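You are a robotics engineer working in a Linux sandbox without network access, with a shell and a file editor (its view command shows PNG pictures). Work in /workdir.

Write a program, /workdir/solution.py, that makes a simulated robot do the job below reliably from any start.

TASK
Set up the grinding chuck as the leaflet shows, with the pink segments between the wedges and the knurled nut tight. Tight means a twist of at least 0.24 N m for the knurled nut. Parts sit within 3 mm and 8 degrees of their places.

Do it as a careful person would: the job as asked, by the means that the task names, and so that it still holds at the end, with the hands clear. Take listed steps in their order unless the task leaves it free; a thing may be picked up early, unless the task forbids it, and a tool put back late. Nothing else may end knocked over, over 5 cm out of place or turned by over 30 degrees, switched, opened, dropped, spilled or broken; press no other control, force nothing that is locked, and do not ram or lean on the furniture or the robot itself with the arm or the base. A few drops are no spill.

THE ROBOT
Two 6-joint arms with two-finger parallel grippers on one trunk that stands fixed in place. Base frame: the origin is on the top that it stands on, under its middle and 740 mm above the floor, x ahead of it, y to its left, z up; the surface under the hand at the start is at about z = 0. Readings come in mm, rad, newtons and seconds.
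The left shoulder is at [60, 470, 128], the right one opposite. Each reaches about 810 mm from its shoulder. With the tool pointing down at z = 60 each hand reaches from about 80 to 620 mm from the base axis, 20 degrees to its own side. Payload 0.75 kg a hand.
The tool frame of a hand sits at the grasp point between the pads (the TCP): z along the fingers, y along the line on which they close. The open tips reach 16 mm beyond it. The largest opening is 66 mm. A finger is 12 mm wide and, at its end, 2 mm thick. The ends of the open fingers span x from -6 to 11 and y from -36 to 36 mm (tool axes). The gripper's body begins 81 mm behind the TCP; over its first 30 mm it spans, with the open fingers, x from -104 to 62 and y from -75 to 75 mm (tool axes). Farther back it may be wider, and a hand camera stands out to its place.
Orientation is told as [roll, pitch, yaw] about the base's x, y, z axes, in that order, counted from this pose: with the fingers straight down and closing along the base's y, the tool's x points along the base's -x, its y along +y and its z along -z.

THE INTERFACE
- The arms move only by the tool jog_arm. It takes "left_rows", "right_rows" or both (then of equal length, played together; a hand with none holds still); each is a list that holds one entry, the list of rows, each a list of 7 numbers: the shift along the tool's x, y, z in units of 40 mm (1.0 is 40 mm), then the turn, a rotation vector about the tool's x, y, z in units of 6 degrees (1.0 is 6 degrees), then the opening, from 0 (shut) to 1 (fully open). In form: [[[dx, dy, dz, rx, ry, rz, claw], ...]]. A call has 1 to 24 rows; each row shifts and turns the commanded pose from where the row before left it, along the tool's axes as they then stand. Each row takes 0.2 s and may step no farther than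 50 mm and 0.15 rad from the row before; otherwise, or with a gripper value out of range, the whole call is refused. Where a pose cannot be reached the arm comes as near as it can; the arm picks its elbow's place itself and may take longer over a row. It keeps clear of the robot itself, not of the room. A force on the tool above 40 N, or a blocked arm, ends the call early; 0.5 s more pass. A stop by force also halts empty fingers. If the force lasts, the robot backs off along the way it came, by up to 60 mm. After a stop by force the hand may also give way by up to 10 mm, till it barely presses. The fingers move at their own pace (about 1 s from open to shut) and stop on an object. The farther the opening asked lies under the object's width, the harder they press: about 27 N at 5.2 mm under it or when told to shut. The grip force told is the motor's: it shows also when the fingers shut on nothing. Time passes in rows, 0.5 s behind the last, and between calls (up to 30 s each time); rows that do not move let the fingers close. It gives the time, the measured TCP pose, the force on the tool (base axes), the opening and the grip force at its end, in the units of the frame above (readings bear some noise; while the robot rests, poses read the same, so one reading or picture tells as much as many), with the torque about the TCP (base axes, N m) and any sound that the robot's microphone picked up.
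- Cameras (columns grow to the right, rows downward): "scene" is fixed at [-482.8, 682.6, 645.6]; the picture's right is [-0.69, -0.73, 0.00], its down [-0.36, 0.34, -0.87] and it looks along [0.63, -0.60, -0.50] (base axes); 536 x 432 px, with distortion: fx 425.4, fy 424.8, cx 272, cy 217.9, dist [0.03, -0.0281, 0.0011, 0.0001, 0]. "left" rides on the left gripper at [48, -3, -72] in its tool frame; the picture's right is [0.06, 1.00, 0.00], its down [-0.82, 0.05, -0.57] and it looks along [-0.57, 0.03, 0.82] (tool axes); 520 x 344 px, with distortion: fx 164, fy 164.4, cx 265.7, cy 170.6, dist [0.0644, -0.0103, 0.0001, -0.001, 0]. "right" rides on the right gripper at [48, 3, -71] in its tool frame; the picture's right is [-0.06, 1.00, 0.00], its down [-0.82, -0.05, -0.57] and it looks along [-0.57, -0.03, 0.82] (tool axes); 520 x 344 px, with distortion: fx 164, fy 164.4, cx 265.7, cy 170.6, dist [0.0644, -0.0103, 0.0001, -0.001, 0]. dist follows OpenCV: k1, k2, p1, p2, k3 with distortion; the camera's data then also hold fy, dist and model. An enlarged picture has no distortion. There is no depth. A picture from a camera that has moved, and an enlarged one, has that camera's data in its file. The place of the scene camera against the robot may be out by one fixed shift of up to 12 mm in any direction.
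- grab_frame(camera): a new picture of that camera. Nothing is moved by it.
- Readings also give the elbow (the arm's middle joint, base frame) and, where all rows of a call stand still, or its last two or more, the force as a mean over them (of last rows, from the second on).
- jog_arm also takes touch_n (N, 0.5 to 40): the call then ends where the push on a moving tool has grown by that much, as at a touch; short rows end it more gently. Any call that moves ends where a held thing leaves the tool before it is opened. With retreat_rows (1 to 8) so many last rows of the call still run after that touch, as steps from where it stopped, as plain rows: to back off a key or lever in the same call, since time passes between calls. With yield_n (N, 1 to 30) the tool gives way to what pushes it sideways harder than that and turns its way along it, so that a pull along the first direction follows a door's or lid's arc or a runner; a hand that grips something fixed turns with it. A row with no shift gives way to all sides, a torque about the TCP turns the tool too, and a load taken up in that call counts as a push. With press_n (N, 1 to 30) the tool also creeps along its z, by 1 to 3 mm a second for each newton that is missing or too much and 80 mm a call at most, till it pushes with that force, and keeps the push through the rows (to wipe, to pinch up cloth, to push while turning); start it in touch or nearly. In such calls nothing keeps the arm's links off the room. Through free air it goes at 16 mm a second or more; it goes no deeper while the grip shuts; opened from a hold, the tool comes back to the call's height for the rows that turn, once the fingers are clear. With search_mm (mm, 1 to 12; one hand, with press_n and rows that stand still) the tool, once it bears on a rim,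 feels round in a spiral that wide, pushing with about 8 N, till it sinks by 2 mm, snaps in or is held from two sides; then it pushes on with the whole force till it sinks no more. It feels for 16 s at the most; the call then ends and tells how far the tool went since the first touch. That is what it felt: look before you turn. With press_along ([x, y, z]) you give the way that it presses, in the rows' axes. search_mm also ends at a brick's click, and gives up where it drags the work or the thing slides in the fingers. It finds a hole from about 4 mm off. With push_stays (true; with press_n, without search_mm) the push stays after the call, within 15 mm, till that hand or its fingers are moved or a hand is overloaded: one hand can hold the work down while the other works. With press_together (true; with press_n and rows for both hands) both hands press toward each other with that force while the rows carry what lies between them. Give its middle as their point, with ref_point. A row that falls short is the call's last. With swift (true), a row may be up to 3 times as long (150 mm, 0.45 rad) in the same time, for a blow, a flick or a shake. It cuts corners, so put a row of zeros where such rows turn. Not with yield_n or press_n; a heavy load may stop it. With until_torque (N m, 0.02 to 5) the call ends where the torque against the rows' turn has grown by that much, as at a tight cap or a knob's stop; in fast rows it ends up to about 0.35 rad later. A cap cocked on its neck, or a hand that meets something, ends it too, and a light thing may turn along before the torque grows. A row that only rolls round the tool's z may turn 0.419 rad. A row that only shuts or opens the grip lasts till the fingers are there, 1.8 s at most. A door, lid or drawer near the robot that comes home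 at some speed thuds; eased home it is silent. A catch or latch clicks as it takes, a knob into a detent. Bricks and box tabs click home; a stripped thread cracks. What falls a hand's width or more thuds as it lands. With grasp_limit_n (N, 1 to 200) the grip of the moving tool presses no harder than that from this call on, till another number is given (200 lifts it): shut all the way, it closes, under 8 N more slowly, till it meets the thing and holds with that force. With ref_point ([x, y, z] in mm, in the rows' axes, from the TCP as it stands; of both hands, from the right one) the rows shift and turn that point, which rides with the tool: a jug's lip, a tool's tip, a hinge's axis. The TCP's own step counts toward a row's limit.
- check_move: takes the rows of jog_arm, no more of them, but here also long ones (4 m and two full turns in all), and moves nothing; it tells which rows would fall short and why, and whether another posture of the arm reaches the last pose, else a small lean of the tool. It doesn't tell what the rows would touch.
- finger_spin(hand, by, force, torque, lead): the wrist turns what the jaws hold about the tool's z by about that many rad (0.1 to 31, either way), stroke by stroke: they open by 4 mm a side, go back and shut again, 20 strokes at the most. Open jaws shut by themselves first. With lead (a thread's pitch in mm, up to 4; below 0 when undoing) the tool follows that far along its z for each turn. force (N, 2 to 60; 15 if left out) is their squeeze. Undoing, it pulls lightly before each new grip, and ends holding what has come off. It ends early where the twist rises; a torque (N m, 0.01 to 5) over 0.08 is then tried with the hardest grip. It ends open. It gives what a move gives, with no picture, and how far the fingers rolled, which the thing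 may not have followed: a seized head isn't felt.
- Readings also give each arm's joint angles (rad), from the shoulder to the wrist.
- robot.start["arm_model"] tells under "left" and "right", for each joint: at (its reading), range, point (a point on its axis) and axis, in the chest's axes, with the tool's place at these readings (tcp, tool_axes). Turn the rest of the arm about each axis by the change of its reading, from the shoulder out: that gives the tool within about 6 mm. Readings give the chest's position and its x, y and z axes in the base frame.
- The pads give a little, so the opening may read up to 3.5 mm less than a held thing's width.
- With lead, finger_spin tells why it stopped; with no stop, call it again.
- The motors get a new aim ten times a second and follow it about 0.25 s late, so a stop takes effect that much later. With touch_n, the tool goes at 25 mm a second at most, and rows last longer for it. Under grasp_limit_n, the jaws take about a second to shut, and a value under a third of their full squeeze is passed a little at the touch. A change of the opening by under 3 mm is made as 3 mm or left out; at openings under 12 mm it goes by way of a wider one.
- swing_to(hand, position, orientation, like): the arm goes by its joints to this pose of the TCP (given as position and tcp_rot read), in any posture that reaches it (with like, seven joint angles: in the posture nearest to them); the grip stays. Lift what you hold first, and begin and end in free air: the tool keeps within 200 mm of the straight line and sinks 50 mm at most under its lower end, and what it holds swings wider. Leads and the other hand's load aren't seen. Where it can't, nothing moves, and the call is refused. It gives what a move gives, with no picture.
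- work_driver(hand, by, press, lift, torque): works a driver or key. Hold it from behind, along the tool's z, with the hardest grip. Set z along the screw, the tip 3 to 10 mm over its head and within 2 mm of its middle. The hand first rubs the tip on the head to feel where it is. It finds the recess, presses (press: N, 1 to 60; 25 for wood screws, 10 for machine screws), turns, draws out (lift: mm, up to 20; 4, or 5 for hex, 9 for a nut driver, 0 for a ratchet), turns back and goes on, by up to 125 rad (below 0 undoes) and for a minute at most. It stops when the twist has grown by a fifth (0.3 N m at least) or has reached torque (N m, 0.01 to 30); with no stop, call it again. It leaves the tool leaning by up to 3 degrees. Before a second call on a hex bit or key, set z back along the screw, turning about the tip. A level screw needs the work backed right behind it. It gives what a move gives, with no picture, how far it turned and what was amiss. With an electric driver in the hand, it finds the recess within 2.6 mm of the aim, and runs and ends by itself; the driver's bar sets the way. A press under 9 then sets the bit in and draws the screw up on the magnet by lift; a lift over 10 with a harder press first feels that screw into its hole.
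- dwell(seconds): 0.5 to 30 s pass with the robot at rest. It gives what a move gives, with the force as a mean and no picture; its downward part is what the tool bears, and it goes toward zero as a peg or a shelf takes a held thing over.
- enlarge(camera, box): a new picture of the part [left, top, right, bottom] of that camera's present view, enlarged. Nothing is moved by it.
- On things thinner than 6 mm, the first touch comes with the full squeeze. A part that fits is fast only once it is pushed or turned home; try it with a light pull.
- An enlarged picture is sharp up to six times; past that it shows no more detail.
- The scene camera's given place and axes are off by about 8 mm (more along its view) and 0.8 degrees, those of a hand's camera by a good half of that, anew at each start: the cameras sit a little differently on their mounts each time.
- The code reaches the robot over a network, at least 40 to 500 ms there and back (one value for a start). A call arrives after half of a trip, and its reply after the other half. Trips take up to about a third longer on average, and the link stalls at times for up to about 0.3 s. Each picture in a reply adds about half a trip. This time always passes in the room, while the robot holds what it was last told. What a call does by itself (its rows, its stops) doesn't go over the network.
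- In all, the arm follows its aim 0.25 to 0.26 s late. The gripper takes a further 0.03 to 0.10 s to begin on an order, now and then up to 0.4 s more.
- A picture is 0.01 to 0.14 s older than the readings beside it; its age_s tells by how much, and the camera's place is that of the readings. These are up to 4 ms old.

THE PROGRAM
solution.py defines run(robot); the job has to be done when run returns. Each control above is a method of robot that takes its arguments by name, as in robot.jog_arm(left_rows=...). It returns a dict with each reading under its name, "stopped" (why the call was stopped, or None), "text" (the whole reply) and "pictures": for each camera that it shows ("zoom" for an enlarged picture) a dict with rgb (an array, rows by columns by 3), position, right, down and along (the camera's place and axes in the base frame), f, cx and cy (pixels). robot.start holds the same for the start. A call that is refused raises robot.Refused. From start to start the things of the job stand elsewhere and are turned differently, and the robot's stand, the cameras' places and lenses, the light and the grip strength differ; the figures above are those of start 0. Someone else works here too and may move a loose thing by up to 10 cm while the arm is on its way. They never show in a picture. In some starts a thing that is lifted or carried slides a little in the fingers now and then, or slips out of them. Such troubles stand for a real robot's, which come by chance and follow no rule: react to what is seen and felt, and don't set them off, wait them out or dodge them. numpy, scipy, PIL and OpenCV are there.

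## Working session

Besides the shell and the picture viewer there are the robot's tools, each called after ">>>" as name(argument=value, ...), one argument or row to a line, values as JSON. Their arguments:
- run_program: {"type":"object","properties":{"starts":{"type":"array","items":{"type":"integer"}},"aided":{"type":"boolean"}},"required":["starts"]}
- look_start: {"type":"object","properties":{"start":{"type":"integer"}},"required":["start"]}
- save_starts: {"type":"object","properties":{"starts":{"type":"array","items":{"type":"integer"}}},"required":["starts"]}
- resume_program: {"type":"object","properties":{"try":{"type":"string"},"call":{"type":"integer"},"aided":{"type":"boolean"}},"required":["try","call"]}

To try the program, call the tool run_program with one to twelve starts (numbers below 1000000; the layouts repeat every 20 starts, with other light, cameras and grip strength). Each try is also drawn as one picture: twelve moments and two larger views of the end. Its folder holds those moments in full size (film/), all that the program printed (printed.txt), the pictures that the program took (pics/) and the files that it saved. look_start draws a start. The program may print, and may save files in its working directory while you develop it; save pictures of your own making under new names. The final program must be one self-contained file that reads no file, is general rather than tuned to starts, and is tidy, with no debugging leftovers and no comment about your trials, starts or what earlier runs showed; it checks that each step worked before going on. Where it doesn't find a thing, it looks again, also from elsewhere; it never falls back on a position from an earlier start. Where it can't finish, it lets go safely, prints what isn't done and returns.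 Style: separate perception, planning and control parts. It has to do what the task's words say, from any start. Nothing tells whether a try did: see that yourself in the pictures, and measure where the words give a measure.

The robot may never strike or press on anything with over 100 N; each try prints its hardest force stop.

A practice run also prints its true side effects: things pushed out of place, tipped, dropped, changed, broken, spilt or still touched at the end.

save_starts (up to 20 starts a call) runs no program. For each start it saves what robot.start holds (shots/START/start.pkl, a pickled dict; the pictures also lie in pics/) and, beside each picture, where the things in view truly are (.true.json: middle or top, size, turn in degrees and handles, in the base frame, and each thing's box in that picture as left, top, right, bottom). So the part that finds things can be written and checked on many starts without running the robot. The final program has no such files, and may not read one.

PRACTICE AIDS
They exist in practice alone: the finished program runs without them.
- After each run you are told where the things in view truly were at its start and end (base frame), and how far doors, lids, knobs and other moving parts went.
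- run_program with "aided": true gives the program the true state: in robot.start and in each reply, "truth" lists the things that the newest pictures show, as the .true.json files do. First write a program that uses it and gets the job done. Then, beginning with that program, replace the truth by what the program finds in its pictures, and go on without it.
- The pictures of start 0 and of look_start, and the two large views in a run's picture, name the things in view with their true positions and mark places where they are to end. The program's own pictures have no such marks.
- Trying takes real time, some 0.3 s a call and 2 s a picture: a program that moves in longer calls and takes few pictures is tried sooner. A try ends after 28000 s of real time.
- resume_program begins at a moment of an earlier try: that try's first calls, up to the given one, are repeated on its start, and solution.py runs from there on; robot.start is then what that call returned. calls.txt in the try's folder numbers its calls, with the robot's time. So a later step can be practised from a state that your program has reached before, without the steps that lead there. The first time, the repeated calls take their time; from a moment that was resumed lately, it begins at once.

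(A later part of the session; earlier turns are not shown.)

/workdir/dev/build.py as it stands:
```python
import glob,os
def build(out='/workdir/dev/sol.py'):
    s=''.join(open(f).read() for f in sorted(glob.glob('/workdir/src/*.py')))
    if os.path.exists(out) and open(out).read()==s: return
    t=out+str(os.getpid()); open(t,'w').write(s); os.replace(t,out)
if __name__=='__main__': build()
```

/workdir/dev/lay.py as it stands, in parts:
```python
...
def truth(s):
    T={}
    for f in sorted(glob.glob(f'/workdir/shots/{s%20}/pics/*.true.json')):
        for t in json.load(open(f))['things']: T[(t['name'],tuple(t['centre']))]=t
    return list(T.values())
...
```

```bash
cd /workdir; cat src/a_geometry.py src/b_models.py
```

```text
"""Set up the grinding chuck: six wedges, six segments, star clamp, washer and knurled nut.

Lengths are in mm and poses are 4x4 matrices in the base frame unless a name says otherwise.
The arms read their pose badly, so each one is first calibrated against the chuck with its own
camera. Every grasp and insertion is then aimed from a close picture and checked afterwards.
"""
import contextlib
import itertools
import re

import cv2
import numpy as np
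from scipy.ndimage import gaussian_filter1d
from scipy.spatial import ConvexHull
from scipy.spatial.transform import Rotation


class Trouble(Exception):
    """A step did not work out as planned."""


class Blocked(Trouble):
    """The robot does not let an arm get to a pose."""


# ------------------------------------------------------------------------------------ geometry

FINGERS_DOWN = np.diag([-1.0, 1.0, -1.0])
UP = np.array([0.0, 0.0, 1.0])
NO_TRIANGLES = np.zeros((0, 3, 3))


def pose(position=(0, 0, 0), rotation=np.eye(3)):
    T = np.eye(4)
    T[:3, :3], T[:3, 3] = rotation, position
    return T


def turn(vector):
    return cv2.Rodrigues(np.asarray(vector, float))[0]


def twist(d):
    return pose(d[:3], turn(d[3:]))


def untwist(T):
    return np.r_[T[:3, 3], Rotation.from_matrix(T[:3, :3]).as_rotvec()]


def inv(T):
    return pose(-T[:3, :3].T @ T[:3, 3], T[:3, :3].T)


def apply(T, points):
    return points @ T[:3, :3].T + T[:3, 3]


def unit(v):
    return v / np.maximum(np.linalg.norm(v, axis=-1, keepdims=True), 1e-9)


def squared(matrix):
    u, _, vt = np.linalg.svd(matrix)
    return u @ vt


def yawed(degrees, position=(0, 0, 0)):
    return pose(position, turn(UP * np.radians(degrees)))


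def pitched(degrees):
    return pose(rotation=turn([0, np.radians(degrees), 0]))


def raised(T, height):
    return pose(UP * height) @ T


def hand_down(position, yaw, pitch=0.0):
    return yawed(yaw, position) @ pose(rotation=FINGERS_DOWN) @ pitched(pitch)


def yaw_of(T):
    return np.degrees(np.arctan2(T[1, 0], T[0, 0]))


def lean_of(hand):
    return np.degrees(np.arccos(np.clip(-hand[2, 2], -1, 1)))


def angle_between(A, B):
    return np.degrees(np.arccos(np.clip(((A[:3, :3] * B[:3, :3]).sum() - 1) / 2, -1, 1)))


def apart(A, B):
    return np.linalg.norm(A[:2, 3] - B[:2, 3])


# -------------------------------------------------------------------------------------- models
# A loft is a stack of equally long rings of points; neighbouring rings span a band of faces.

def level(outline, z):
    return np.c_[outline, np.full(len(outline), z)]


def lathe(profile, sides=32, centre=(0, 0)):
    angles = np.arange(sides) * 2 * np.pi / sides
    circle = np.c_[np.cos(angles), np.sin(angles)]
    return np.array([level(circle * r + centre, z) for r, z in profile])


def capped(*rings):
    return np.array([rings[0] * 0 + rings[0].mean(0), *rings, rings[-1] * 0 + rings[-1].mean(0)])


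def column(radius, height, centre=(0, 0)):
    return capped(*lathe([(radius, 0), (radius, height)], 20, centre))


def prism(outline, height, chamfer=0.0):
    if not chamfer:
        return capped(level(outline, 0), level(outline, height))
    along = unit(np.roll(outline, -1, 0) - outline)
    inward = np.c_[-along[:, 1], along[:, 0]]
    before = np.roll(inward, 1, 0)
    inner = outline + chamfer * (inward + before) / (1 + (inward * before).sum(1))[:, None]
    return capped(level(inner, 0), level(outline, chamfer), level(outline, height - chamfer), level(inner, height))


def rectangle(x0, x1, y0, y1):
    return np.array([[x0, y0], [x1, y0], [x1, y1], [x0, y1]], float)


def sector(inner_half, outer_half, sag, facets):
    y = np.linspace(-outer_half, outer_half, facets + 1)
    return np.vstack([[-10.5, -inner_half], np.c_[10 - sag * (y / outer_half) ** 2, y], [-10.5, inner_half]])


def collar(radius, height, bore):
    return lathe([(bore, height / 2), (bore, 1), (bore + 1, 0), (radius - 0.6, 0), (radius, 0.6),
                  (radius, height - 0.6), (radius - 0.6, height), (bore + 1, height), (bore, height - 1),
                  (bore, height / 2)])


class Outline:
    """Points strung along lines, to be matched with edges in pictures."""

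    def __init__(self, starts, ends, step):
        length = np.linalg.norm(ends - starts, axis=1)
        count = np.maximum(1, np.round(length / step)).astype(int)
        self.line = np.repeat(np.arange(len(count)), count)
        share = np.concatenate([(np.arange(c) + 0.5) / c for c in count])[:, None]
        self.points = starts[self.line] * (1 - share) + ends[self.line] * share
        self.tangent = unit(ends - starts)[self.line]
        self.weight = np.minimum(1, length / count / step)[self.line]
        self.triangles = NO_TRIANGLES

    def facing(self, eye):
        return np.arange(len(self.points))


class Solid(Outline):
    """Lofts whose creases and silhouettes show as edges; decals add edges but hide nothing."""

    def __init__(self, lofts, step, decals=()):
        triangles, edges = [], []
        for index, loft in enumerate([*lofts, *decals]):
            after = np.roll(loft, -1, 1)
            normal = unit(np.cross(after[1:] - loft[:-1], loft[1:] - after[:-1]))
            if index < len(lofts):
                triangles += [np.stack(corners, 2).reshape(-1, 3, 3) for corners in
                              ((loft[:-1], after[:-1], after[1:]), (loft[:-1], after[1:], loft[1:]))]
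            edges += [np.stack(edge, 2).reshape(-1, 4, 3) for edge in
                      ((loft[1:-1], after[1:-1], normal[:-1], normal[1:]),
                       (loft[:-1], loft[1:], normal, np.roll(normal, 1, 1)))]
        edges = np.vstack(edges)
        bend = (edges[:, 2] * edges[:, 3]).sum(1)
        real = (np.linalg.norm(edges[:, 1] - edges[:, 0], axis=1) > 0.2) & (bend < 0.9999)
        super().__init__(edges[real, 0], edges[real, 1], step)
        self.normals, self.sharp = edges[real, 2:][self.line], bend[real][self.line] < 0.85
        triangles = np.vstack(triangles)
        area = np.linalg.norm(np.cross(*(triangles[:, 1:] - triangles[:, :1]).swapaxes(0, 1)), axis=1)
        self.triangles = triangles[area > 1e-6]
        self.corners = np.unique(self.triangles.reshape(-1, 3).round(3), axis=0)

    def facing(self, eye):
        a, b = (((eye - self.points)[:, None] * self.normals).sum(2) > 0).T
        return np.flatnonzero((a ^ b) | (a & self.sharp))


class Group(Solid):
    """Several (solid, pose) pairs as one shape."""

    def __init__(self, members):
        for name in ("points", "triangles"):
            setattr(self, name, np.concatenate([apply(T, getattr(solid, name)) for solid, T in members]))
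        for name in ("tangent", "normals"):
            setattr(self, name, np.concatenate([getattr(solid, name) @ T[:3, :3].T for solid, T in members]))
        for name in ("weight", "sharp"):
            setattr(self, name, np.concatenate([getattr(solid, name) for solid, _ in members]))


def pin_lofts():
    return [lathe([(3.05, 13), (3.05, 26.3), (2.15, 28), (0, 28)], 16, apply(yawed(a), np.array([60, 0, 0]))[:2])
            for a in range(30, 360, 60)]


def chuck_solid():
    body = lathe([(0, 0), (78, 0), (78, 22.4), (77.4, 23), (72, 23), (70.5, 21.5), (70.5, 13), (48.5, 13),
                  (48.5, 21.5), (47, 23), (0, 23)], 48)
    return Solid([body, lathe([(4.9, 23), (4.9, 65.4), (4.05, 67.3), (0, 67.3)], 16), *pin_lofts()], 2.5)


def star_solid():
    root = np.arcsin(8.05 / 32)
    web = np.linspace(root, np.pi / 3 - root, 5)
    arm = level(np.vstack([[[62, -8.05], [66, -4.05], [66, 4.05], [62, 8.05]], 32 * np.c_[np.cos(web), np.sin(web)]]), 0)
    plate = np.vstack([apply(yawed(a), arm)[:, :2] for a in range(0, 360, 60)])
    hub = lathe([(16, 4), (15, 4), (15, 15.4), (14.4, 16), (6.5, 16), (5.5, 15), (5.5, 4)])
    return Solid([prism(plate, 4), hub], 2.0)


def wedge_solid():
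    mouth = [(5.55, 22), (4.55, 22), (3.33, 20.8), (3.33, 20.7)]
    return Solid([prism(sector(10.85, 15, 1.62, 6), 22, 1.2)], 1.0,
                 [lathe(mouth, 20), lathe([(r, 22 - z) for r, z in mouth[::-1]], 20)])


def finger_outline(gap):
    """Silhouette of both fingertips in the hand's frame."""
    tip = np.array([[-9.44, 2.2, -5.15], [-1.65, 0, 16.85], [8.45, 0, 16.85], [8.45, 1.58, 16.85], [12.76, 11.68, -5.15]])
    both = [(tip + [0, gap / 2, 0]) * [1, side, 1] for side in (1, -1)]
    return Outline(np.vstack([t[:-1] for t in both]), np.vstack([t[1:] for t in both]), 0.7)


def finger_triangles(gap):
    """A hull round the fingers and their rail, in the hand's frame: what they hide from the camera."""
    lofts = [capped(level(rectangle(-30, 22, -80, 80), -100), level(rectangle(-30, 22, -80, 80), -60))]
    for side in (1, -1):
        for base, end in (((-30, 25, -0.5, 38), (-3.5, 9.5, -0.5, 3, 17.7)), ((-22, 37, 2, 33), (-22, 31, 2, 31, -37))):
            rings = [level((rectangle(*box[:4]) + [0, gap / 2])[::side] * [1, side], z) for box, z in ((base, -62), (end, end[4]))]
            lofts.append(capped(*rings))
    return Solid(lofts, 100).triangles


def resting(solid, down):
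    """The pose of a part that lies at the origin with this direction of its own downward."""
    rotation = Rotation.align_vectors([-UP], [down])[0].as_matrix()
    corners = solid.corners @ rotation.T
    middle = rotation @ (UP * solid.corners[:, 2].max() / 2)
    return pose([-middle[0], -middle[1], -corners[:, 2].min()], rotation)


class Kind:
    """A sort of part, standing on its own z = 0.

    repeat is the turn in degrees after which it looks the same, seats are its places in the chuck's
    frame, and entry is how far above its seat it first comes between its guides.
    """

    def __init__(self, name, solid, colour, repeat, seats, entry, other_faces=()):
        self.name, self.solid, self.colour, self.repeat = name, solid, colour, repeat
        self.seats, self.entry = seats, entry
        self.height = solid.corners[:, 2].max()
        self.radius = np.linalg.norm(solid.corners[:, :2], axis=1).max()
        self.middle = UP * self.height / 2
        self.flip = pose(2 * self.middle, np.diag([1.0, -1, -1]))
        self.lying = [resting(solid, face) for face in other_faces]
        self.standing = [yawed(a) for a in range(0, max(repeat, 1), 15)]
        self.fallen = [yawed(a) @ rest for rest in self.lying for a in range(0, 360, 15)]
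        leaning = [resting(solid, apply(yawed(a) @ pitched(tilt), -UP)) for tilt in (1, 30, 60, 90)
                   for a in np.arange(0, max(repeat, 1), 30 / np.sin(np.radians(tilt)))]
        self.propped = [yawed(a, UP * 10) @ rest for rest in leaning for a in range(0, 360, 30)]

    def lies_flat(self, T):
        """Whether a part at this pose rests on the table alone."""
        ups = [rest[2, :3] * [1, side, side] for rest in (pose(), *self.lying) for side in (1, -1)]
        return apply(T, self.solid.corners)[:, 2].min() < 7 and (ups @ T[2, :3]).max() > np.cos(np.radians(5))


# Colours are offsets from the table's wood in a picture's two chroma tones.
COLOURS = {"wood": (0, 0), "grey": (-0.39, 0.05), "pink": (-0.05, 0.27), "red": (0.53, 0.51), "brass": (0.9, -0.42)}
CHUCK = chuck_solid()
PINS = Solid(pin_lofts(), 1.0)
WEDGE = Kind("steel wedge", wedge_solid(), "grey", 360, [yawed(a) @ pose([60, 0, 13.7]) for a in range(30, 360, 60)], 14.5,
             [(-1, 0, 0), (1, 0, 0), (-0.215, 0.977, 0)])
SEGMENT = Kind("pink segment", Solid([prism(sector(15.15, 20.5, 3.05, 8), 64, 1.8)], 1.5), "pink", 360,
               [yawed(a) @ pose([60, 0, 13.6]) for a in range(0, 360, 60)], 22, [(-1, 0, 0), (1, 0, 0), (-0.293, 0.956, 0)])
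STAR = Kind("star clamp", star_solid(), "red", 60, [yawed(30, UP * 35.7)], 42)
WASHER = Kind("thick washer", Solid([collar(12, 8, 5.54)], 1.0), "grey", 0, [pose(UP * 51.6)], 16)
NUT = Kind("knurled nut", Solid([collar(16, 15, 5.33)], 1.0), "brass", 0, [pose(UP * 59.4)], 8.3)
KINDS = (WEDGE, SEGMENT, STAR, WASHER, NUT)
TIP = 16.85

# The edge of the table behind the robot; the robot's own post and the feet of its arms, as the room that they take.
TABLE_EDGE = -48
FEET = [(60, 470), (60, -470)]
ROBOT_LOFTS = [capped(*lathe([(20, 80), (20, 500)], 12) + np.array([4, -154])[:, None, None] * [1, 0, 0]),
               column(50, 54), column(32, 92), *(column(r, h, foot) for foot in FEET for r, h in ((108, 90), (49, 144)))]
ROBOT_FACES = Solid(ROBOT_LOFTS, 100).triangles

# The leaflet is a folded card; its frame lies in the middle of its front edge, x pointing away from the reader.
LEAFLET_SECTION = np.array([[0, 0], [193, 0], [134, 265.0]])
LEAFLET_HALF = 210
LEAFLET = Solid([capped(*(np.insert(LEAFLET_SECTION, 1, y, axis=1) for y in (LEAFLET_HALF, -LEAFLET_HALF)))], 6)
```

```bash
cd /workdir; cat src/d_find.py; ls runs | tail -30; ls dev
```

```text
# ---------------------------------------------------------------------- perception: finding things

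def fit_fingers(shot):
    """Where the fingertips are seen to be; the camera may sit well over a centimetre off its stated place."""
    shifts = itertools.product(range(-12, 13, 4), range(-8, 9, 4), range(-16, 17, 8))
    guesses = [shot.camera @ pose(shift) @ inv(shot.calibration.mount) for shift in shifts]
    return best_fit([shot], finger_outline(shot.gap), guesses, doubt(6, 6, 6, 0.7, 0.7, 0.9), (30, 15, 8), (5, 3, 2, 1),
                    anchor=shot.hand, keep=4)


def wood_colour(shots):
    """The commonest chroma in these shots."""
    chroma = np.vstack([p.tones[::6, ::6, 1:].reshape(-1, 2) for shot in shots for p in shot.pictures])
    warm = chroma[chroma[:, 0] > np.percentile(chroma[:, 0], 35)]
    return np.median(warm, 0)


def colour_shares(picture, wood):
    """For each colour, how much each pixel has of it, from 0 to 1."""
    chroma = cv2.GaussianBlur(picture.tones[..., 1:], (0, 0), 1.0)
    near = np.linalg.norm(chroma - wood, axis=2) < 0.12
    chroma = chroma - (np.median(chroma[near], 0) if near.mean() > 0.05 else wood)
    cost = np.array([((chroma - np.float32(offset)) ** 2).sum(2) for offset in COLOURS.values()]) / 0.03
    belief = np.exp(cost.min(0) - cost)
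    return dict(zip(COLOURS, belief / belief.sum(0)))


class TopView:
    """Some measure of the pictures, laid out on a level plane and seen from above."""

    ORIGIN, STEP, SIZE = np.array([-100, -500]), 3, (230, 334)

    def __init__(self, shots, height, measure):
        cells = np.stack(np.meshgrid(*(np.arange(n) * self.STEP + o for n, o in zip(self.SIZE, self.ORIGIN)), [height]), -1)[:, :, 0]
        total, count = np.zeros(self.SIZE[::-1]), np.zeros(self.SIZE[::-1])
        for shot in shots:
            local = apply(inv(shot.camera), cells)
            for picture in shot.pictures:
                pixels = picture.project(local)
                inside = picture.holds(pixels, 0) & (local[..., 2] > 10)
                total += inside * picture.sample(pixels, measure(shot, picture).astype(np.float32))
                count += inside
        self.values, self.known = total / np.maximum(count, 1), (count > 0) * 1.0
        self.y, self.x = np.mgrid[-85:86, -85:86] * self.STEP

    def contrast(self, inside, outside, enough):
        """For each place, the mean under one mask of (x, y) less that under another, discounted where less than enough of them is seen."""
        shares, means = [], []
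        for mask in (inside, outside):
            share, total = (cv2.filter2D(image, -1, mask / mask.sum(), borderType=cv2.BORDER_CONSTANT)
                            for image in (self.known, self.values))
            shares.append(share)
            means.append(total / (share + 1e-3))
        return (means[0] - means[1]) * np.minimum(1, np.minimum(*shares) / enough)

    def peak(self, merit):
        return np.r_[self.ORIGIN + self.STEP * np.array(np.unravel_index(merit.argmax(), merit.shape)[::-1]), 0]

    def strike_out(self, merit, centre, radius):
        cv2.circle(merit, [int(v) for v in (centre[:2] - self.ORIGIN) / self.STEP], int(radius / self.STEP), -1, -1)


def fit_chuck_roughly(shot, guess):
    """The chuck's place, but not its turn, from a shot that is not yet calibrated."""
    loose = doubt(15, 15, 10, 2, 2, 1)
    found = fit([shot], CHUCK, guess, loose, (20, 12, 6, 3, 2))
    if found.score < 0.62:
        shifted = [guess @ pose(s) for s in ((0, 0, 0), (15, 0, 0), (-15, 0, 0), (0, 15, 0), (0, -15, 0))]
        found = max(found, best_fit([shot], CHUCK, shifted, loose, (40, 25), (15, 8, 4, 2)), key=lambda f: f.score)
    return found


def turn_to_pins(shots, chuck):
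    """The chuck's pose turned so that its pins are where the shots show them."""
    guesses = [chuck @ yawed(a) for a in range(-30, 30, 3)]
    return best_fit(shots, PINS, guesses, doubt(0.1, 0.1, 0.1, 0.02, 0.02, 2), (5,), (4, 2)).pose


def find_chuck(shots):
    """Try the places that look most like a dark disc, apart from the robot; None if none is the chuck."""
    view = TopView(shots, 23, lambda _, p: p.tones[..., 0] < np.percentile(p.tones[..., 0], 70) - 0.4)
    distance = np.hypot(view.x, view.y)
    merit = view.contrast(distance < 72, (distance > 86) & (distance < 101), 0.4)
    for centre, radius in [((0, 0), 110)] + [(foot, 170) for foot in FEET]:
        view.strike_out(merit, np.array(centre), radius)
    for _ in range(4):
        guess = pose(view.peak(merit))
        view.strike_out(merit, guess[:3, 3], 45)
        shot = max(shots, key=lambda s: s.sees(apply(guess, CHUCK.points[::10])).sum())
        found = fit_chuck_roughly(shot, guess)
        if found.support > 150 and found.score > 0.42:
            return pose([*found.pose[:2, 3], 0])
    return None


def edginess(shot, picture):
    """How clearly each pixel lies on an edge, from 0 to 1."""
    blur = 1.2 * picture.f[0] / shot.camera[2, 3]
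    slopes = np.gradient(cv2.GaussianBlur(picture.tones, (0, 0), blur), axis=(0, 1))
    step = sum((slope * slope).sum(2) for slope in slopes) * (2.5 * blur) ** 2
    return step / (step + 0.12 ** 2)


def leaflet_guesses(shots, woods):
    """Where a straight edge as long as the leaflet's front has bare wood before it and none behind it; best first."""
    paper = TopView(shots, 0, lambda shot, p: np.clip(3.5 * (0.9 - colour_shares(p, woods[shot.calibration])["wood"]), 0, 1))
    edges, guesses = TopView(shots, 0, edginess), []
    for yaw in range(-30, 31):
        x, y = np.tensordot(yawed(-yaw)[:2, :2], [paper.x, paper.y], 1)
        along, ends, beyond = (np.abs(np.abs(y) - middle) < half for middle, half in
                               ((0, LEAFLET_HALF), (LEAFLET_HALF - 15, 15), (LEAFLET_HALF + 20, 15)))
        merit = sum(2 * view.contrast(band & along, before & along, 0.9) + view.contrast(band & ends, band & beyond, 0.9)
                    for view, band, before in ((paper, abs(x - 8) < 8, abs(x + 8) < 8), (edges, abs(x) < 3, abs(x + 13) < 8))) / 6
        for foot in FEET:
            paper.strike_out(merit, np.array(foot), 220)
        guesses.append((merit.max(), yawed(yaw, paper.peak(merit))))
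    return sorted(guesses, key=lambda guess: -guess[0])


def find_leaflet(shots, woods):
    """The leaflet's pose; None if it isn't seen."""
    fits = [(merit, fit(shots, LEAFLET, T, doubt(3, 3, 0.3, 0.1, 0.1, 1), (8, 4, 3))) for merit, T in leaflet_guesses(shots, woods)[:6]]
    merit, found = max(fits, key=lambda entry: entry[0] + 0.3 * entry[1].score)
    return found.pose if merit + found.score > 0.9 else None


def in_plain_view(shot, solid, T, blockers):
    """Whether a shot would show a solid at this pose whole, near enough and from above."""
    ray = T[:3, 3] - shot.camera[:3, 3]
    corners = apply(T, solid.corners)
    shown = shot.sees(corners) & ~hidden(apply(inv(shot.camera), corners), apply(inv(shot.camera), blockers))
    return shown.mean() > 0.85 and np.linalg.norm(ray[:2]) < -ray[2]


def outline_guesses(shot, picture, share, seed, kind, rests):
    """Poses in which a part would cover the patch of its colour round a seed pixel, best first, with their merit."""
    to_camera, guesses = inv(shot.camera), []
    for rest in rests:
        height = apply(rest, kind.middle)[2]
        T = pose(shot.on_plane(picture, seed, height) - UP * height) @ rest
        corners = picture.project(apply(to_camera @ T, kind.solid.corners)) - seed
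        half = int(min(np.abs(corners).max(), 200)) + 7
        shape = np.zeros((2 * half + 1,) * 2, np.uint8)
        if kind is STAR:
            for triangle in picture.project(apply(to_camera @ T, kind.solid.triangles)) - seed:
                cv2.fillConvexPoly(shape, np.round(triangle + half).astype(np.int32), 1)
        else:
            cv2.fillConvexPoly(shape, cv2.convexHull(np.round(corners + half).astype(np.int32)), 1)
        band = np.ones((9, 9), np.uint8)
        rim, outside = shape - cv2.erode(shape, band), cv2.dilate(shape, band) - shape
        kernel = 0.5 * shape / shape.sum() + 0.5 * rim / rim.sum() - 0.7 * outside / outside.sum()
        reach = int(0.6 * half)
        patch = cv2.getRectSubPix(share, (2 * (half + reach) + 1,) * 2, seed.tolist())
        _, merit, _, place = cv2.minMaxLoc(cv2.matchTemplate(patch, kernel.astype(np.float32), cv2.TM_CCORR))
        guesses.append((merit, pose(shot.on_plane(picture, seed + place - reach, height) - UP * height) @ rest))
    return sorted(guesses, key=lambda guess: -guess[0])


def fit_loose_part(shots, kind, guesses, blockers):
    """The best fit from these guesses. The height and lean of a part that lies flat on the table are all but known."""
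    def pull(views, T, sideways, yaw, scales):
        height, lean = (0.4 * sideways, 0.5) if kind.lies_flat(T) else (2 * sideways, yaw)
        return fit(views, kind.solid, T, table_doubt(T, max(sideways, height), height, lean, yaw), scales, blockers)

    def finish(T):
        """Shots from different postures disagree a little, so the last steps are made in each alone."""
        fits = [pull([shot], T, 2, 3, (4, 2.5, 1.5)) for shot in shots]
        return Fit(T @ twist(np.mean([untwist(inv(T) @ f.pose) for f in fits], 0)), np.mean([f.score for f in fits]))

    scales = (12, 7, 4) if len(shots) == 1 else (25, 14, 8)
    rough = sorted((pull(shots, T, 5, 8, scales) for T in guesses), key=lambda f: -f.score)
    return max((finish(f.pose) for f in rough[:2 * len(shots)]), key=lambda f: f.score)


def open_colours(shot, picture, wood, known, chuck):
    """A picture's colour shares, apart from the fingers, the known triangles and the dark steel of the chuck's."""
    covered, on_chuck = (picture.silhouette(apply(inv(shot.camera), faces)) for faces in
                         (np.vstack([known, apply(shot.hand, shot.fingers)]), chuck))
    shares = {colour: (share * (1 - covered)).astype(np.float32) for colour, share in colour_shares(picture, wood).items()}
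    if on_chuck.any():
        shares["grey"] *= 1 - on_chuck * (picture.tones[..., 0] < np.median(picture.tones[on_chuck > 0, 0]) + 0.45)
    return shares


def find_parts(shot, wood, known, chuck, strays):
    """The loose parts that a shot shows whole, apart from what the known triangles cover: (kind, fit) pairs.

    Parts of the kinds in strays may also lean on something or lie on the chuck, which is given as triangles too.
    """
    to_camera, blockers, found = inv(shot.camera), np.vstack([known, chuck]), []
    for picture in shot.pictures:
        pixels_per_mm = picture.f[0] / shot.camera[2, 3]
        shares = open_colours(shot, picture, wood, *((known, chuck) if strays else (blockers, NO_TRIANGLES)))
        narrow = depth_in(patch_of(shares["grey"])) < 32 * pixels_per_mm
        # Pink turns white where it is overexposed, so it is searched together with grey.
        for colours in (("grey", "pink"), ("red",), ("brass",)):
            share = sum(shares[colour] for colour in colours)
            patch = patch_of(share) & ((depth_in(narrow) > 34 * pixels_per_mm) | (shares["grey"] < 0.5))
            while True:
                _, depth, _, seed = cv2.minMaxLoc(depth_in(np.pad(patch, 1))[1:-1, 1:-1])
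                if depth < 4.5 * pixels_per_mm:
                    break
                cv2.circle(patch, seed, int(1.5 * depth) + 1, 0, -1)
                near = {colour: cv2.getRectSubPix(shares[colour], (int(3 * depth),) * 2, seed).mean() for colour in colours}
                kinds = [kind for kind in KINDS if near.get(kind.colour, 0) > 0.1
                         and shot.on_plane(picture, seed, 0.6 * kind.height)[0] > TABLE_EDGE]
                kind, result = identify(shot, picture, share, np.array(seed, float), kinds, strays, blockers)
                if kind:
                    patch &= 1 - cv2.dilate(picture.silhouette(apply(to_camera @ result.pose, kind.solid.triangles)), np.ones((7, 7)))
                    if shot.sees(apply(result.pose, kind.solid.corners)).mean() > 0.75:
                        found.append((kind, result))
    return found


def patch_of(share):
    return cv2.morphologyEx((share > 0.5).astype(np.uint8), cv2.MORPH_CLOSE, np.ones((5, 5)))


def depth_in(mask):
    return cv2.distanceTransform(mask.astype(np.uint8), cv2.DIST_L2, 3)


def identify(shot, picture, share, seed, kinds, strays, blockers):
    """Which of these kinds the patch round a seed pixel is, and its fit: standing, else fallen, else, of strays, propped."""
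    best = (0.68, None, None)
    for handicap, tries, ways in ((0, 5, {k: k.standing for k in kinds}), (0.06, 5, {k: k.fallen for k in kinds}),
                                  (0.1, 12, {k: k.propped for k in kinds if k in strays})):
        for kind, rests in ways.items():
            guesses = outline_guesses(shot, picture, share, seed, kind, rests)
            if guesses and guesses[0][0] > 0.32:
                merit = guesses[0][0]
                result = fit_loose_part([shot], kind, [T for m, T in guesses[:tries] if m > merit - 0.12], blockers)
                best = max(best, (result.score + 0.5 * merit - handicap, kind, result), key=lambda entry: entry[0])
        if best[0] > 0.88:
            break
    return best[1:]


def fit_any_way(shots, kind, T, blockers):
    """The fit, in shots from several sides, of a part that is about where T has it but may lie quite otherwise."""
    best = fit_loose_part(shots, kind, [T], blockers)
    if best.score > 0.62 and kind.lies_flat(T):
        return best
    guesses = [pose(apply(T, kind.middle) - apply(rest, kind.middle)) @ rest for rest in kind.propped]
    rough = sorted((fit(shots, kind.solid, guess, doubt(10, 10, 10, 15, 15, 15), (25, 14, 8)) for guess in guesses), key=lambda f: -f.score)
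    rival = fit_loose_part(shots, kind, [f.pose for f in rough[:12]], blockers)
    return rival if rival.score > best.score + 0.03 else best
040_start307
040_start308
040_start309
041_start310
041_start311
041_start312
041_start313
041_start314
041_start315
041_start316
041_start317
041_start318
041_start319
042_start10239
042_start1041
042_start11244
042_start12269
042_start2063
042_start3086
042_start4108
042_start5130
042_start6151
042_start7173
042_start8194
042_start9217
044_start2063
044_start6151
045_start2063
046_start2063
047_start2063
__pycache__
an1.py
an2.py
an3.py
an4.py
an5.py
at.py
ba.py
base.py
build.py
cal_004_start0.pkl
cal_004_start3.pkl
cal_1.pkl
cal_22.pkl
cal_25.pkl
cal_26.pkl
cal_27.pkl
cal_29.pkl
cal_3.pkl
cal_30.pkl
cal_34.pkl
cal_35.pkl
cal_37.pkl
cal_38.pkl
cs.py
det.py
e21.py
ed.py
edge.pkl
ex.py
ex2.py
fe.py
fg.py
final_v1.py
final_v2.py
final_v3.py
fr.py
hist.py
last.py
lay.py
leaf
lf.py
lf2.py
lf3.py
lf4.py
lf5.py
lg.py
load.py
load2.py
montp.py
nut56.pkl
pics.py
pl.py
prep_011_start40.pkl
prep_011_start42.pkl
prep_011_start44.pkl
prep_011_start48.pkl
prep_011_start51.pkl
prep_011_start57.pkl
rd.py
rec.py
rep.py
resume_stub.py
rp.py
sh.py
sh2.py
slips.py
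sol.py
sol_before_elbow.py
st.py
stub.py
t1.py
t2.py
t3.py
t4.py
t5.py
t6.py
t7.py
t8.py
t9.py
tq.py
tq2.py
tr.py
u1.py
u10.py
u2.py
u3.py
u4.py
u5.py
u6.py
u7.py
u8.py
u9.py
v1.py
v2.py
v3.py
v4.py
v5.py
v6.py
v7.py
v8.py
vis.py
vw.py
w1.py
why.py
wl.py
x1.py
x2.py
x3.py
x4.py
x5.py
```

View /workdir/start0/pics/000_scene.png

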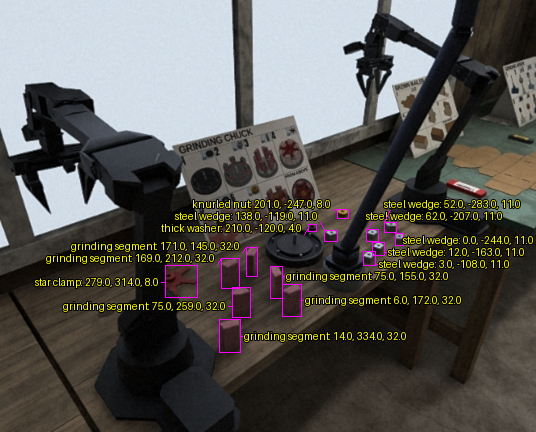

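```bash
cd /workdir; cat runs/042_start2063/printed.txt | cut -c1-260 | head -40; cat dev/u6.py; cat dev/lay.py; cat dev/resume_stub.py; ls shots | head -50
```

```text
Trying again: the star clamp is not where it was.
Looking round anew: the left arm stopped in row 3 (left hand): the force on the tool passed its limit at 40 N (the readings are from after the stop).
Looking round anew: the right arm fell short of its target.
Giving up: the left arm stopped in row 3 (left hand): the force on the tool passed its limit at 40 N (the readings are from after the stop).
Not done: 1 x star clamp not in place.
Not done: 1 x thick washer not in place.
Not done: 1 x knurled nut not in place.
Not done: the nut is not known to be tight; it took 0.00 N m.
from load import *
# planning on the true layouts
for s in map(int,sys.argv[1:]):
    class R: start=pickle.load(open(f'/workdir/shots/{s}/start.pkl','rb'))
    arms=[Arm(R,x) for x in('right','left')]; w=World(); T=lay.truth(s); P=lambda t:yawed(t['yaw'],[*t['centre'][:2],0])
    w.furnish(yawed(s*7,[165,-50*(s in(8,10)),0]),([P(t)@yawed(90)@pose([-96.5,0,0]) for t in T if t['name']=='leaflet']+[pose([275,0,0])])[0])
    w.parts=[Part(SH[t['name']],P(t)) for t in T if t['name'] in SH]; out=[]; t0=time.time(); tr=0
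    for a in arms: a.joints=a.calibration.joints(hand_down([175,a.sign*330,250],-a.sign*90))
    for kind in KINDS:
        for _ in range(9):
            if not w.loose(kind): break
            try:
                p=plan_transfer(w,arms,kind); a=p.arm; a.gap=p.grasp.width+14; t1=time.time()
                H=p.start@p.grasp.hand; r1=plan_route(w,a,raised(H,max(45,100-H[2,3]))); w.parts.remove(p.part); a.gap=p.grasp.width
                a.joints=a.calibration.joints(raised(H,25)); r2=plan_route(w,a,raised(p.goal@p.grasp.hand,kind.entry+9),apply(inv(p.grasp.hand),kind.solid.points[::4])); tr+=time.time()-t1
            except Trouble as e: out.append(f'FAIL {e} {[(q.pose[:2,3],yaw_of(q.pose)) for q in w.loose(kind)]} {p.seat} {lean_of(p.grasp.hand)}'); break
            w.parts.append(Part(kind,p.goal,p.seat)); a.joints=a.calibration.joints(raised(p.goal@p.grasp.hand,50))
            top=max(a.calibration.hand(q)[2,3] for q in r2)-p.grasp.hand[2,3]
            out.append(f"{kind.name.split()[1][:2]}{p.cost:.0f}"+(f"/t{lean_of(p.grasp.hand):.0f}" if lean_of(p.grasp.hand)>1 else '')+('' if p.seat is not None else 'STAGE')+('E' if p.grasp.cost>13.9 else '')+f"h{top:.0f}")
    print(s,' '.join(out),round(time.time()-t0,1),round(tr,1))
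import json,glob,numpy as np,pickle
def truth(s):
    T={}
    for f in sorted(glob.glob(f'/workdir/shots/{s%20}/pics/*.true.json')):
        for t in json.load(open(f))['things']: T[(t['name'],tuple(t['centre']))]=t
    return list(T.values())
if __name__=='__main__':
    for s in range(20):
        T=truth(s); out=[]
        for t in T:
            c=np.array(t['centre'][:2])
            if 'chuck' in t['name'] or 'leaf' in t['name']: out.append(f"{t['name'][:5]} {t['centre'][:2]} {t['yaw']}")
            d=min(np.hypot(*(c-[60,470])),np.hypot(*(c-[60,-470])))
            if d<175 or np.hypot(*c)<115: out.append(f"{t['name'].split()[-1]}{tuple(int(x) for x in c)} yaw{t['yaw']:.0f} d{min(d,np.hypot(*c)):.0f}")
        print(s,len(T),'; '.join(out))
    print(sorted({t['name'] for s in range(20) for t in truth(s)}))
    print([ [int(t['yaw']) for t in truth(s) if 'wedge' in t['name'] or 'segm' in t['name']] for s in range(6)])
import sys; sys.path.insert(0,'/workdir/dev')
import tr, rec, sol, glob
def run(robot):
    def job(r):
        t=robot.start['time_s']; d=[d for d in glob.glob('/workdir/runs/BATCH_*') if f' {t:.1f} s' in open(d+'/calls.txt').read().split('\n')[-2]][0]
        L=rec.undump(d+'/state_end.pkl',r); L.world.slack=0; r.reply=robot.start
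        try: print(sol.screw_down(L,sol.assemble(L)))
        except sol.Trouble as e: print('GIVING UP',e)
    tr.run(robot,job,limit=170)
0
1
10
11
12
13
14
15
16
17
18
19
2
2063
3
4
5
6
6151
7
8
9
```

```bash
cd /workdir/dev; cat load.py; cat tr.py; python3 - <<'E'
import lay,numpy as np,collections
d=collections.defaultdict(list)
for s in range(20):
    for t in lay.truth(s): d[t['name']].append(t['centre'][:2]+[t['yaw']])
for k,v in d.items():
    v=np.array(v); print(k,len(v),v.min(0),v.max(0))
for k in('star clamp','leaflet'): print(k,np.array(d[k]).round().tolist())
E
```

```text
import sys; sys.path[:0]=['/workdir/dev','/workdir']
import pickle,numpy as np,cv2,glob,time
import build; build.build()
from sol import *
import sol, rec, lay
from mont import mont
np.set_printoptions(precision=2,suppress=True,linewidth=220)
RUNS=sorted(glob.glob('/workdir/runs/009*')+glob.glob('/workdir/runs/010*'))
def num(run): return int(run.split('start')[-1])
def shots_of(run):
    """all shots of a run, as (side, shot, call index)"""
    log,notes=pickle.load(open(run+'/log.pkl','rb'))
    class R: start=rec.unpack(log[0][2])
    arms={s:Arm(R,s) for s in('right','left')}; out=[]; pics=[]
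    for i,(name,k,r) in enumerate(log[1:]+[('end',{},'')],1):
        if pics and not(name=='enlarge' and k['camera']==side):
            a=arms[side]; s=Shot(pics,a.joints,a.gap,a.calibration); s.call=i-1; s.side=side; s.read=a.camera_pose(raw); out.append(s); pics=[]
        if isinstance(r,str): continue
        if 'right_position' in r:
            for a in arms.values(): a.read(r)
        if name=='enlarge' and k['camera']!='scene': side=k['camera']; raw=rec.unpack(r)['pictures']['zoom']; pics.append(Picture(raw))
    return arms,out
def x1(run):
    arms,S=shots_of(run); D={}
    for side in arms:
        s=[x for x in S if x.side==side]
        D[side]=dict(survey=[s[0],s[3],s[6]],fingers=[s[1],s[2],s[4],s[5]],chuck=s[7:15])
    return arms,D
def show(pic,gamma=.75): return (255*(pic.rgb[...,::-1]/255.)**gamma).astype(np.uint8).copy()
def draw(img,shot,pic,shape,T,blockers=NO_TRIANGLES,color=(0,255,0),scale=1):
    k=visible_points(shot,shape,T,blockers)
    for u in (pic.project(apply(inv(shot.camera)@T,shape.points[k]))+.5)*scale-.5:
        if np.abs(u).max()<5000: cv2.circle(img,tuple(np.round(u*16).astype(int).tolist()),6,color,-1,cv2.LINE_AA,4)
    return img
SH={'steel wedge':WEDGE,'grinding segment':SEGMENT,'star clamp':STAR,'thick washer':WASHER,'knurled nut':NUT}
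def run_truth(run):
    log,_=pickle.load(open(run+'/log.pkl','rb')); T={}
    for _,_,r in log:
        if isinstance(r,dict):
            for t in r.get('truth') or []: T[t['name'],tuple(np.round(np.array(t['centre'])/8))]=t
    return list(T.values())
def calibrated(run):
    arms,D=x1(run); C,V=pickle.load(open(f'/workdir/dev/cal_{num(run)}.pkl','rb'))
    for s,a in arms.items():
        a.calibration.values=V[s][0]
        for L in D[s].values():
            for x in L: x.update()
    T=run_truth(run); ch=[t for t in T if t['name']=='chuck body'][0]
    W=C@inv(pose([*ch['centre'][:2],0]))
    return arms,D,C,[(t['name'],W@yawed(t['yaw'],[*t['centre'][:2],0]),t) for t in T]
"""Trace harness: runs sol.run with its methods wrapped."""
import sol, rec, time, traceback, os, shutil
from sol import *
np.set_printoptions(precision=1,suppress=True,linewidth=220)
D=lambda T:untwist(T)*[1,1,1,57.3,57.3,57.3]
def instrument(r,path='trace.txt',dump=True):
    log=open(path,'w'); last={}
    num=lambda:(len(r.log)-1 if isinstance(r,rec.Recorder) else r.i)+getattr(r,'__dict__').get('offset',0)
    P=lambda *a:print(num(),*a,file=log,flush=True)
    def wrap(cls,name,after=None,before=None):
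        old=getattr(cls,name)
        def f(self,*a,**k):
            if before: before(self,*a)
            try: out=old(self,*a,**k)
            except Trouble as e:
                if not getattr(e,'told',0): e.told=1; P('TROUBLE in',name,':',e,'score',round(last['f'].score,2) if 'f' in last else '')
                raise
            if after: after(self,out,*a)
            return out
        setattr(cls,name,f)
    oldfit=sol.fit
    def fit(*a,**k): last['f']=oldfit(*a,**k); return last['f']
    sol.fit=fit
    for n in('best_fit','fit_loose_part','refit'):
        def mk(old):
            def g(*a,**k): last['f']=old(*a,**k); return last['f']
            return g
        setattr(sol,n,mk(getattr(sol,n)))
    S=lambda:round(last['f'].score,2)
    inv_=lambda w:' '.join(f'{p.kind.name.split()[1][:3]}({p.middle[0]:.0f},{p.middle[1]:.0f})' for p in w.loose())
    def begin(h):
        P('==',h.kind.name,h.arm.side,'seat',h.seat,'tilt',round(lean_of(h.start@h.grasp.hand)),round(lean_of(h.goal@h.grasp.hand)),'width',h.grasp.width,'from',h.part.middle,'up',round(h.start[2,2],2),'t',round(r.now))
        if dump: rec.dump(h,f'state_{num()}.pkl')
    wrap(Handler,'carry_out',before=begin)
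    wrap(Shover,'carry_out',before=lambda h:P('== SHOVE',h.shove.part.kind.name,h.arm.side,h.shove.part.middle,apply(h.shove.start,UP*TIP),apply(h.shove.end,UP*TIP),round(lean_of(h.shove.start)),round(h.shove.cost)))
    wrap(Handler,'see_part',lambda h,o,s,T:P(' part',S(),D(inv(T)@o)))
    wrap(Handler,'see_held',lambda h,o,s:P(' held',S(),D(h.grasp.hand@h.held),h.arm.gap))
    wrap(Lookout,'see_chuck',lambda l,o,s,T:last.update(c=(S(),D(inv(l.world.chuck)@o))))
    wrap(Handler,'aim',lambda h,o:P(' aim',D(inv(o@h.held)@h.arm.hand@h.held),'chuck',*last.get('c',())))
    wrap(Handler,'lower',lambda h,o,T,x:P(' lower',round(h.arm.miss(T,h.held[:3,3])[1],1),r.reply[h.arm.side+'_contact_force']))
    def seat_before(l,shot,chuck,kind,seat): last.pop('f',None)
    wrap(Lookout,'check_seat',lambda l,o,shot,chuck,kind,seat:P(' seat',kind.name.split()[1],seat,o,*((S(),round(last['f'].support),D(inv(chuck@kind.seats[seat])@last['f'].pose)) if 'f' in last else ('hidden',))),seat_before)
    wrap(Lookout,'follow_chuck',lambda l,o,f:last.pop('insp',0) and P(' inspect',round(f.score,2),D(o)))
    wrap(Lookout,'inspect',before=lambda l,*a:last.update(insp=1))
    wrap(Tightener,'regrip',lambda h,o:P(' regrip',S(),round(h.nut[2,3]-NUT.seats[0][2,3],2),'hand z',round(h.arm.hand[2,3]-h.nut[2,3]-h.GRASP.hand[2,3],1)))
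    wrap(Tightener,'strain',lambda h,o:P(' tighten',round(o,3),round(h.arm.wrist,2),round(apart(h.arm.hand,h.nut),1),r.reply[h.arm.side+'_grasp_force']))
    wrap(Tightener,'tighten')
    wrap(Tightener,'run_down',before=lambda h:(P('== run_down t',round(r.now)),dump and rec.dump(h,f'state_{num()}.pkl')))
    wrap(Handler,'recover',before=lambda h:P(' recover',h.arm.gap,h.held is not None))
    for n in('pick','insert','check_seat','stand_on_table','let_go','carry'): wrap(Handler,n)
    wrap(Arm,'settle',lambda a,o,T,*x:o or P(' unsettled',np.array(a.miss(T))))
    wrap(Arm,'jog',lambda a,o,rows:o and P(' STOP',o[:75],r.reply[a.side+'_contact_force'],a.hand[:3,3]))
    wrap(Lookout,'prepare',lambda l,o:P('chuck',D(l.world.chuck),'leaflet',D(l.world.leaflet),len(l.world.parts),inv_(l.world)))
    first=[]
    def bef(l,s,*x):
        last['inv']=inv_(l.world); last['L']=l; first.append(s)
        if len(first)==8 and dump:
            parts=l.world.parts; l.world.parts=[]; rec.dump((l,first),'survey.pkl'); l.world.parts=parts
        del first[9:]
    def aft(l,o,s,*x):
        a,b=set(last['inv'].split()),set(inv_(l.world).split())
        if a!=b: P(' take_in','-',*(a-b),'+',*(b-a))
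    wrap(Lookout,'take_in',aft,bef)
    wrap(Lookout,'search',before=lambda l,n:l.world.missing() and P(' search',[k.name for k in l.world.missing()]))
    wrap(Lookout,'travel')
    pp=lambda p:f'{p.kind.name.split()[1]} {p.middle} lean {180-lean_of(p.pose):.0f} low {apply(p.pose,p.kind.solid.corners)[:,2].min():.1f} flat {p.kind.lies_flat(p.pose)}'
    def ex_b(l,arm,part):
        P(' examine',pp(part)); last['old']=list(l.world.parts)
        if dump: rec.dump((l,arm,part),f'exam_{num()}.pkl')
    def ex_a(l,o,arm,part):
        new=[p for p in l.world.parts if p not in last['old']]
        T=min([t for t in r.truth or [] if t['name'].split()[-1]==part.kind.name.split()[-1]],key=lambda t:np.linalg.norm(t['centre']-part.middle),default={})
        P('  ->',*map(pp,new),S(),'TRUTH',T.get('centre'),T.get('tilt'))
    wrap(Lookout,'examine',ex_a,ex_b)
    return P,last
class Enough(BaseException): pass
def run(robot,job=None,extra=None,limit=1500):
    r=rec.Recorder(robot); P,last=instrument(r); extra and extra(r,P); shutil.copy(sol.__file__,'sol_used.txt'); t=time.process_time()
    shoot=Arm.shoot
    def limited(a,*b):
        if len(r.log)>limit: raise Enough()
        return shoot(a,*b)
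    Arm.shoot=limited
    try: (job or sol.run)(r)
    except Enough: print('cut off by harness')
    except Exception: print(traceback.format_exc()[-1500:]); P(traceback.format_exc())
    finally: P('end t',round(r.now),'cpu',round(time.process_time()-t)); r.save(); 'L' in last and rec.dump(last['L'],'state_end.pkl')

def drops(share=0.3,most=5,kinds=None,span=(65,135)):
    """Practice only: lets go of a carried part at some place on its way."""
    def extra(r,P):
        rng=np.random.default_rng(int(r.start['pictures']['left']['rgb'].sum())); old=Handler.carry; n=[0]
        def carry(h,height):
            if h.seat is not None and n[0]<most and rng.random()<share and (kinds is None or h.kind in kinds):
                n[0]+=1; arm=h.arm; here=arm.hand@h.held; c=h.world.chuck[:2,3]
                d=here[:2,3]-c; L=np.linalg.norm(d); at=c+d/L*min(L,rng.uniform(*span))
                if rng.random()<0.3 and h.world.loose(): o=min(h.world.loose(),key=lambda p:apart(p.pose,here)); at=o.middle[:2]+rng.uniform(-25,25,2)
                low=apply(here,h.kind.solid.corners)[:,2].min(); z=rng.uniform(15,35)+(78 if h.world.seated(SEGMENT) or np.linalg.norm(at-c)<45+h.kind.radius/2 else 36)
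                goal=pose([*(at-here[:2,3]),z-low])@arm.hand
                try: h.lookout.travel(arm,goal,apply(h.held,h.kind.solid.points[::4]))
                except Blocked: return old(h,height)
                P('DROP',h.kind.name,at-c,round(z)); arm.grip(arm.gap+8); arm.grip(0)
                raise Trouble('dropped on purpose')
            return old(h,height)
        Handler.carry=carry
    return extra
steel wedge 120 [ -23. -381. -178.] [260. -79. 161.]
grinding segment 119 [ -11.   78. -179.] [215. 349. 155.]
star clamp 20 [ 198.  213. -103.] [316. 376. 161.]
thick washer 19 [ -12. -338. -165.] [370. 143. 168.]
knurled nut 20 [ 172. -290. -146.] [ 292. -132.  170.]
punch case 1 [  25. -695.   -2.] [  25. -695.   -2.]
leaflet 13 [ 369. -131.  -92.] [394.  30. -87.]
chuck body 1 [165.   0. -90.] [165.   0. -90.]
star clamp [[279.0, 314.0, -19.0], [247.0, 347.0, -14.0], [257.0, 308.0, 161.0], [309.0, 345.0, 99.0], [245.0, 376.0, -103.0], [295.0, 320.0, 116.0], [200.0, 263.0, 72.0], [224.0, 327.0, 45.0], [228.0, 302.0, -95.0], [274.0, 323.0, -31.0], [203.0, 232.0, -81.0], [257.0, 308.0, -14.0], [245.0, 367.0, 128.0], [316.0, 330.0, 75.0], [270.0, 332.0, 113.0], [236.0, 293.0, 92.0], [246.0, 369.0, -59.0], [201.0, 213.0, -92.0], [198.0, 247.0, 0.0], [226.0, 365.0, 79.0]]
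leaflet [[372.0, 2.0, -90.0], [378.0, -114.0, -87.0], [371.0, -43.0, -91.0], [372.0, -67.0, -88.0], [372.0, -10.0, -92.0], [369.0, -131.0, -87.0], [394.0, 0.0, -90.0], [373.0, -105.0, -87.0], [384.0, -20.0, -92.0], [390.0, -71.0, -88.0], [390.0, 18.0, -89.0], [387.0, 30.0, -88.0], [377.0, -21.0, -89.0]]
```

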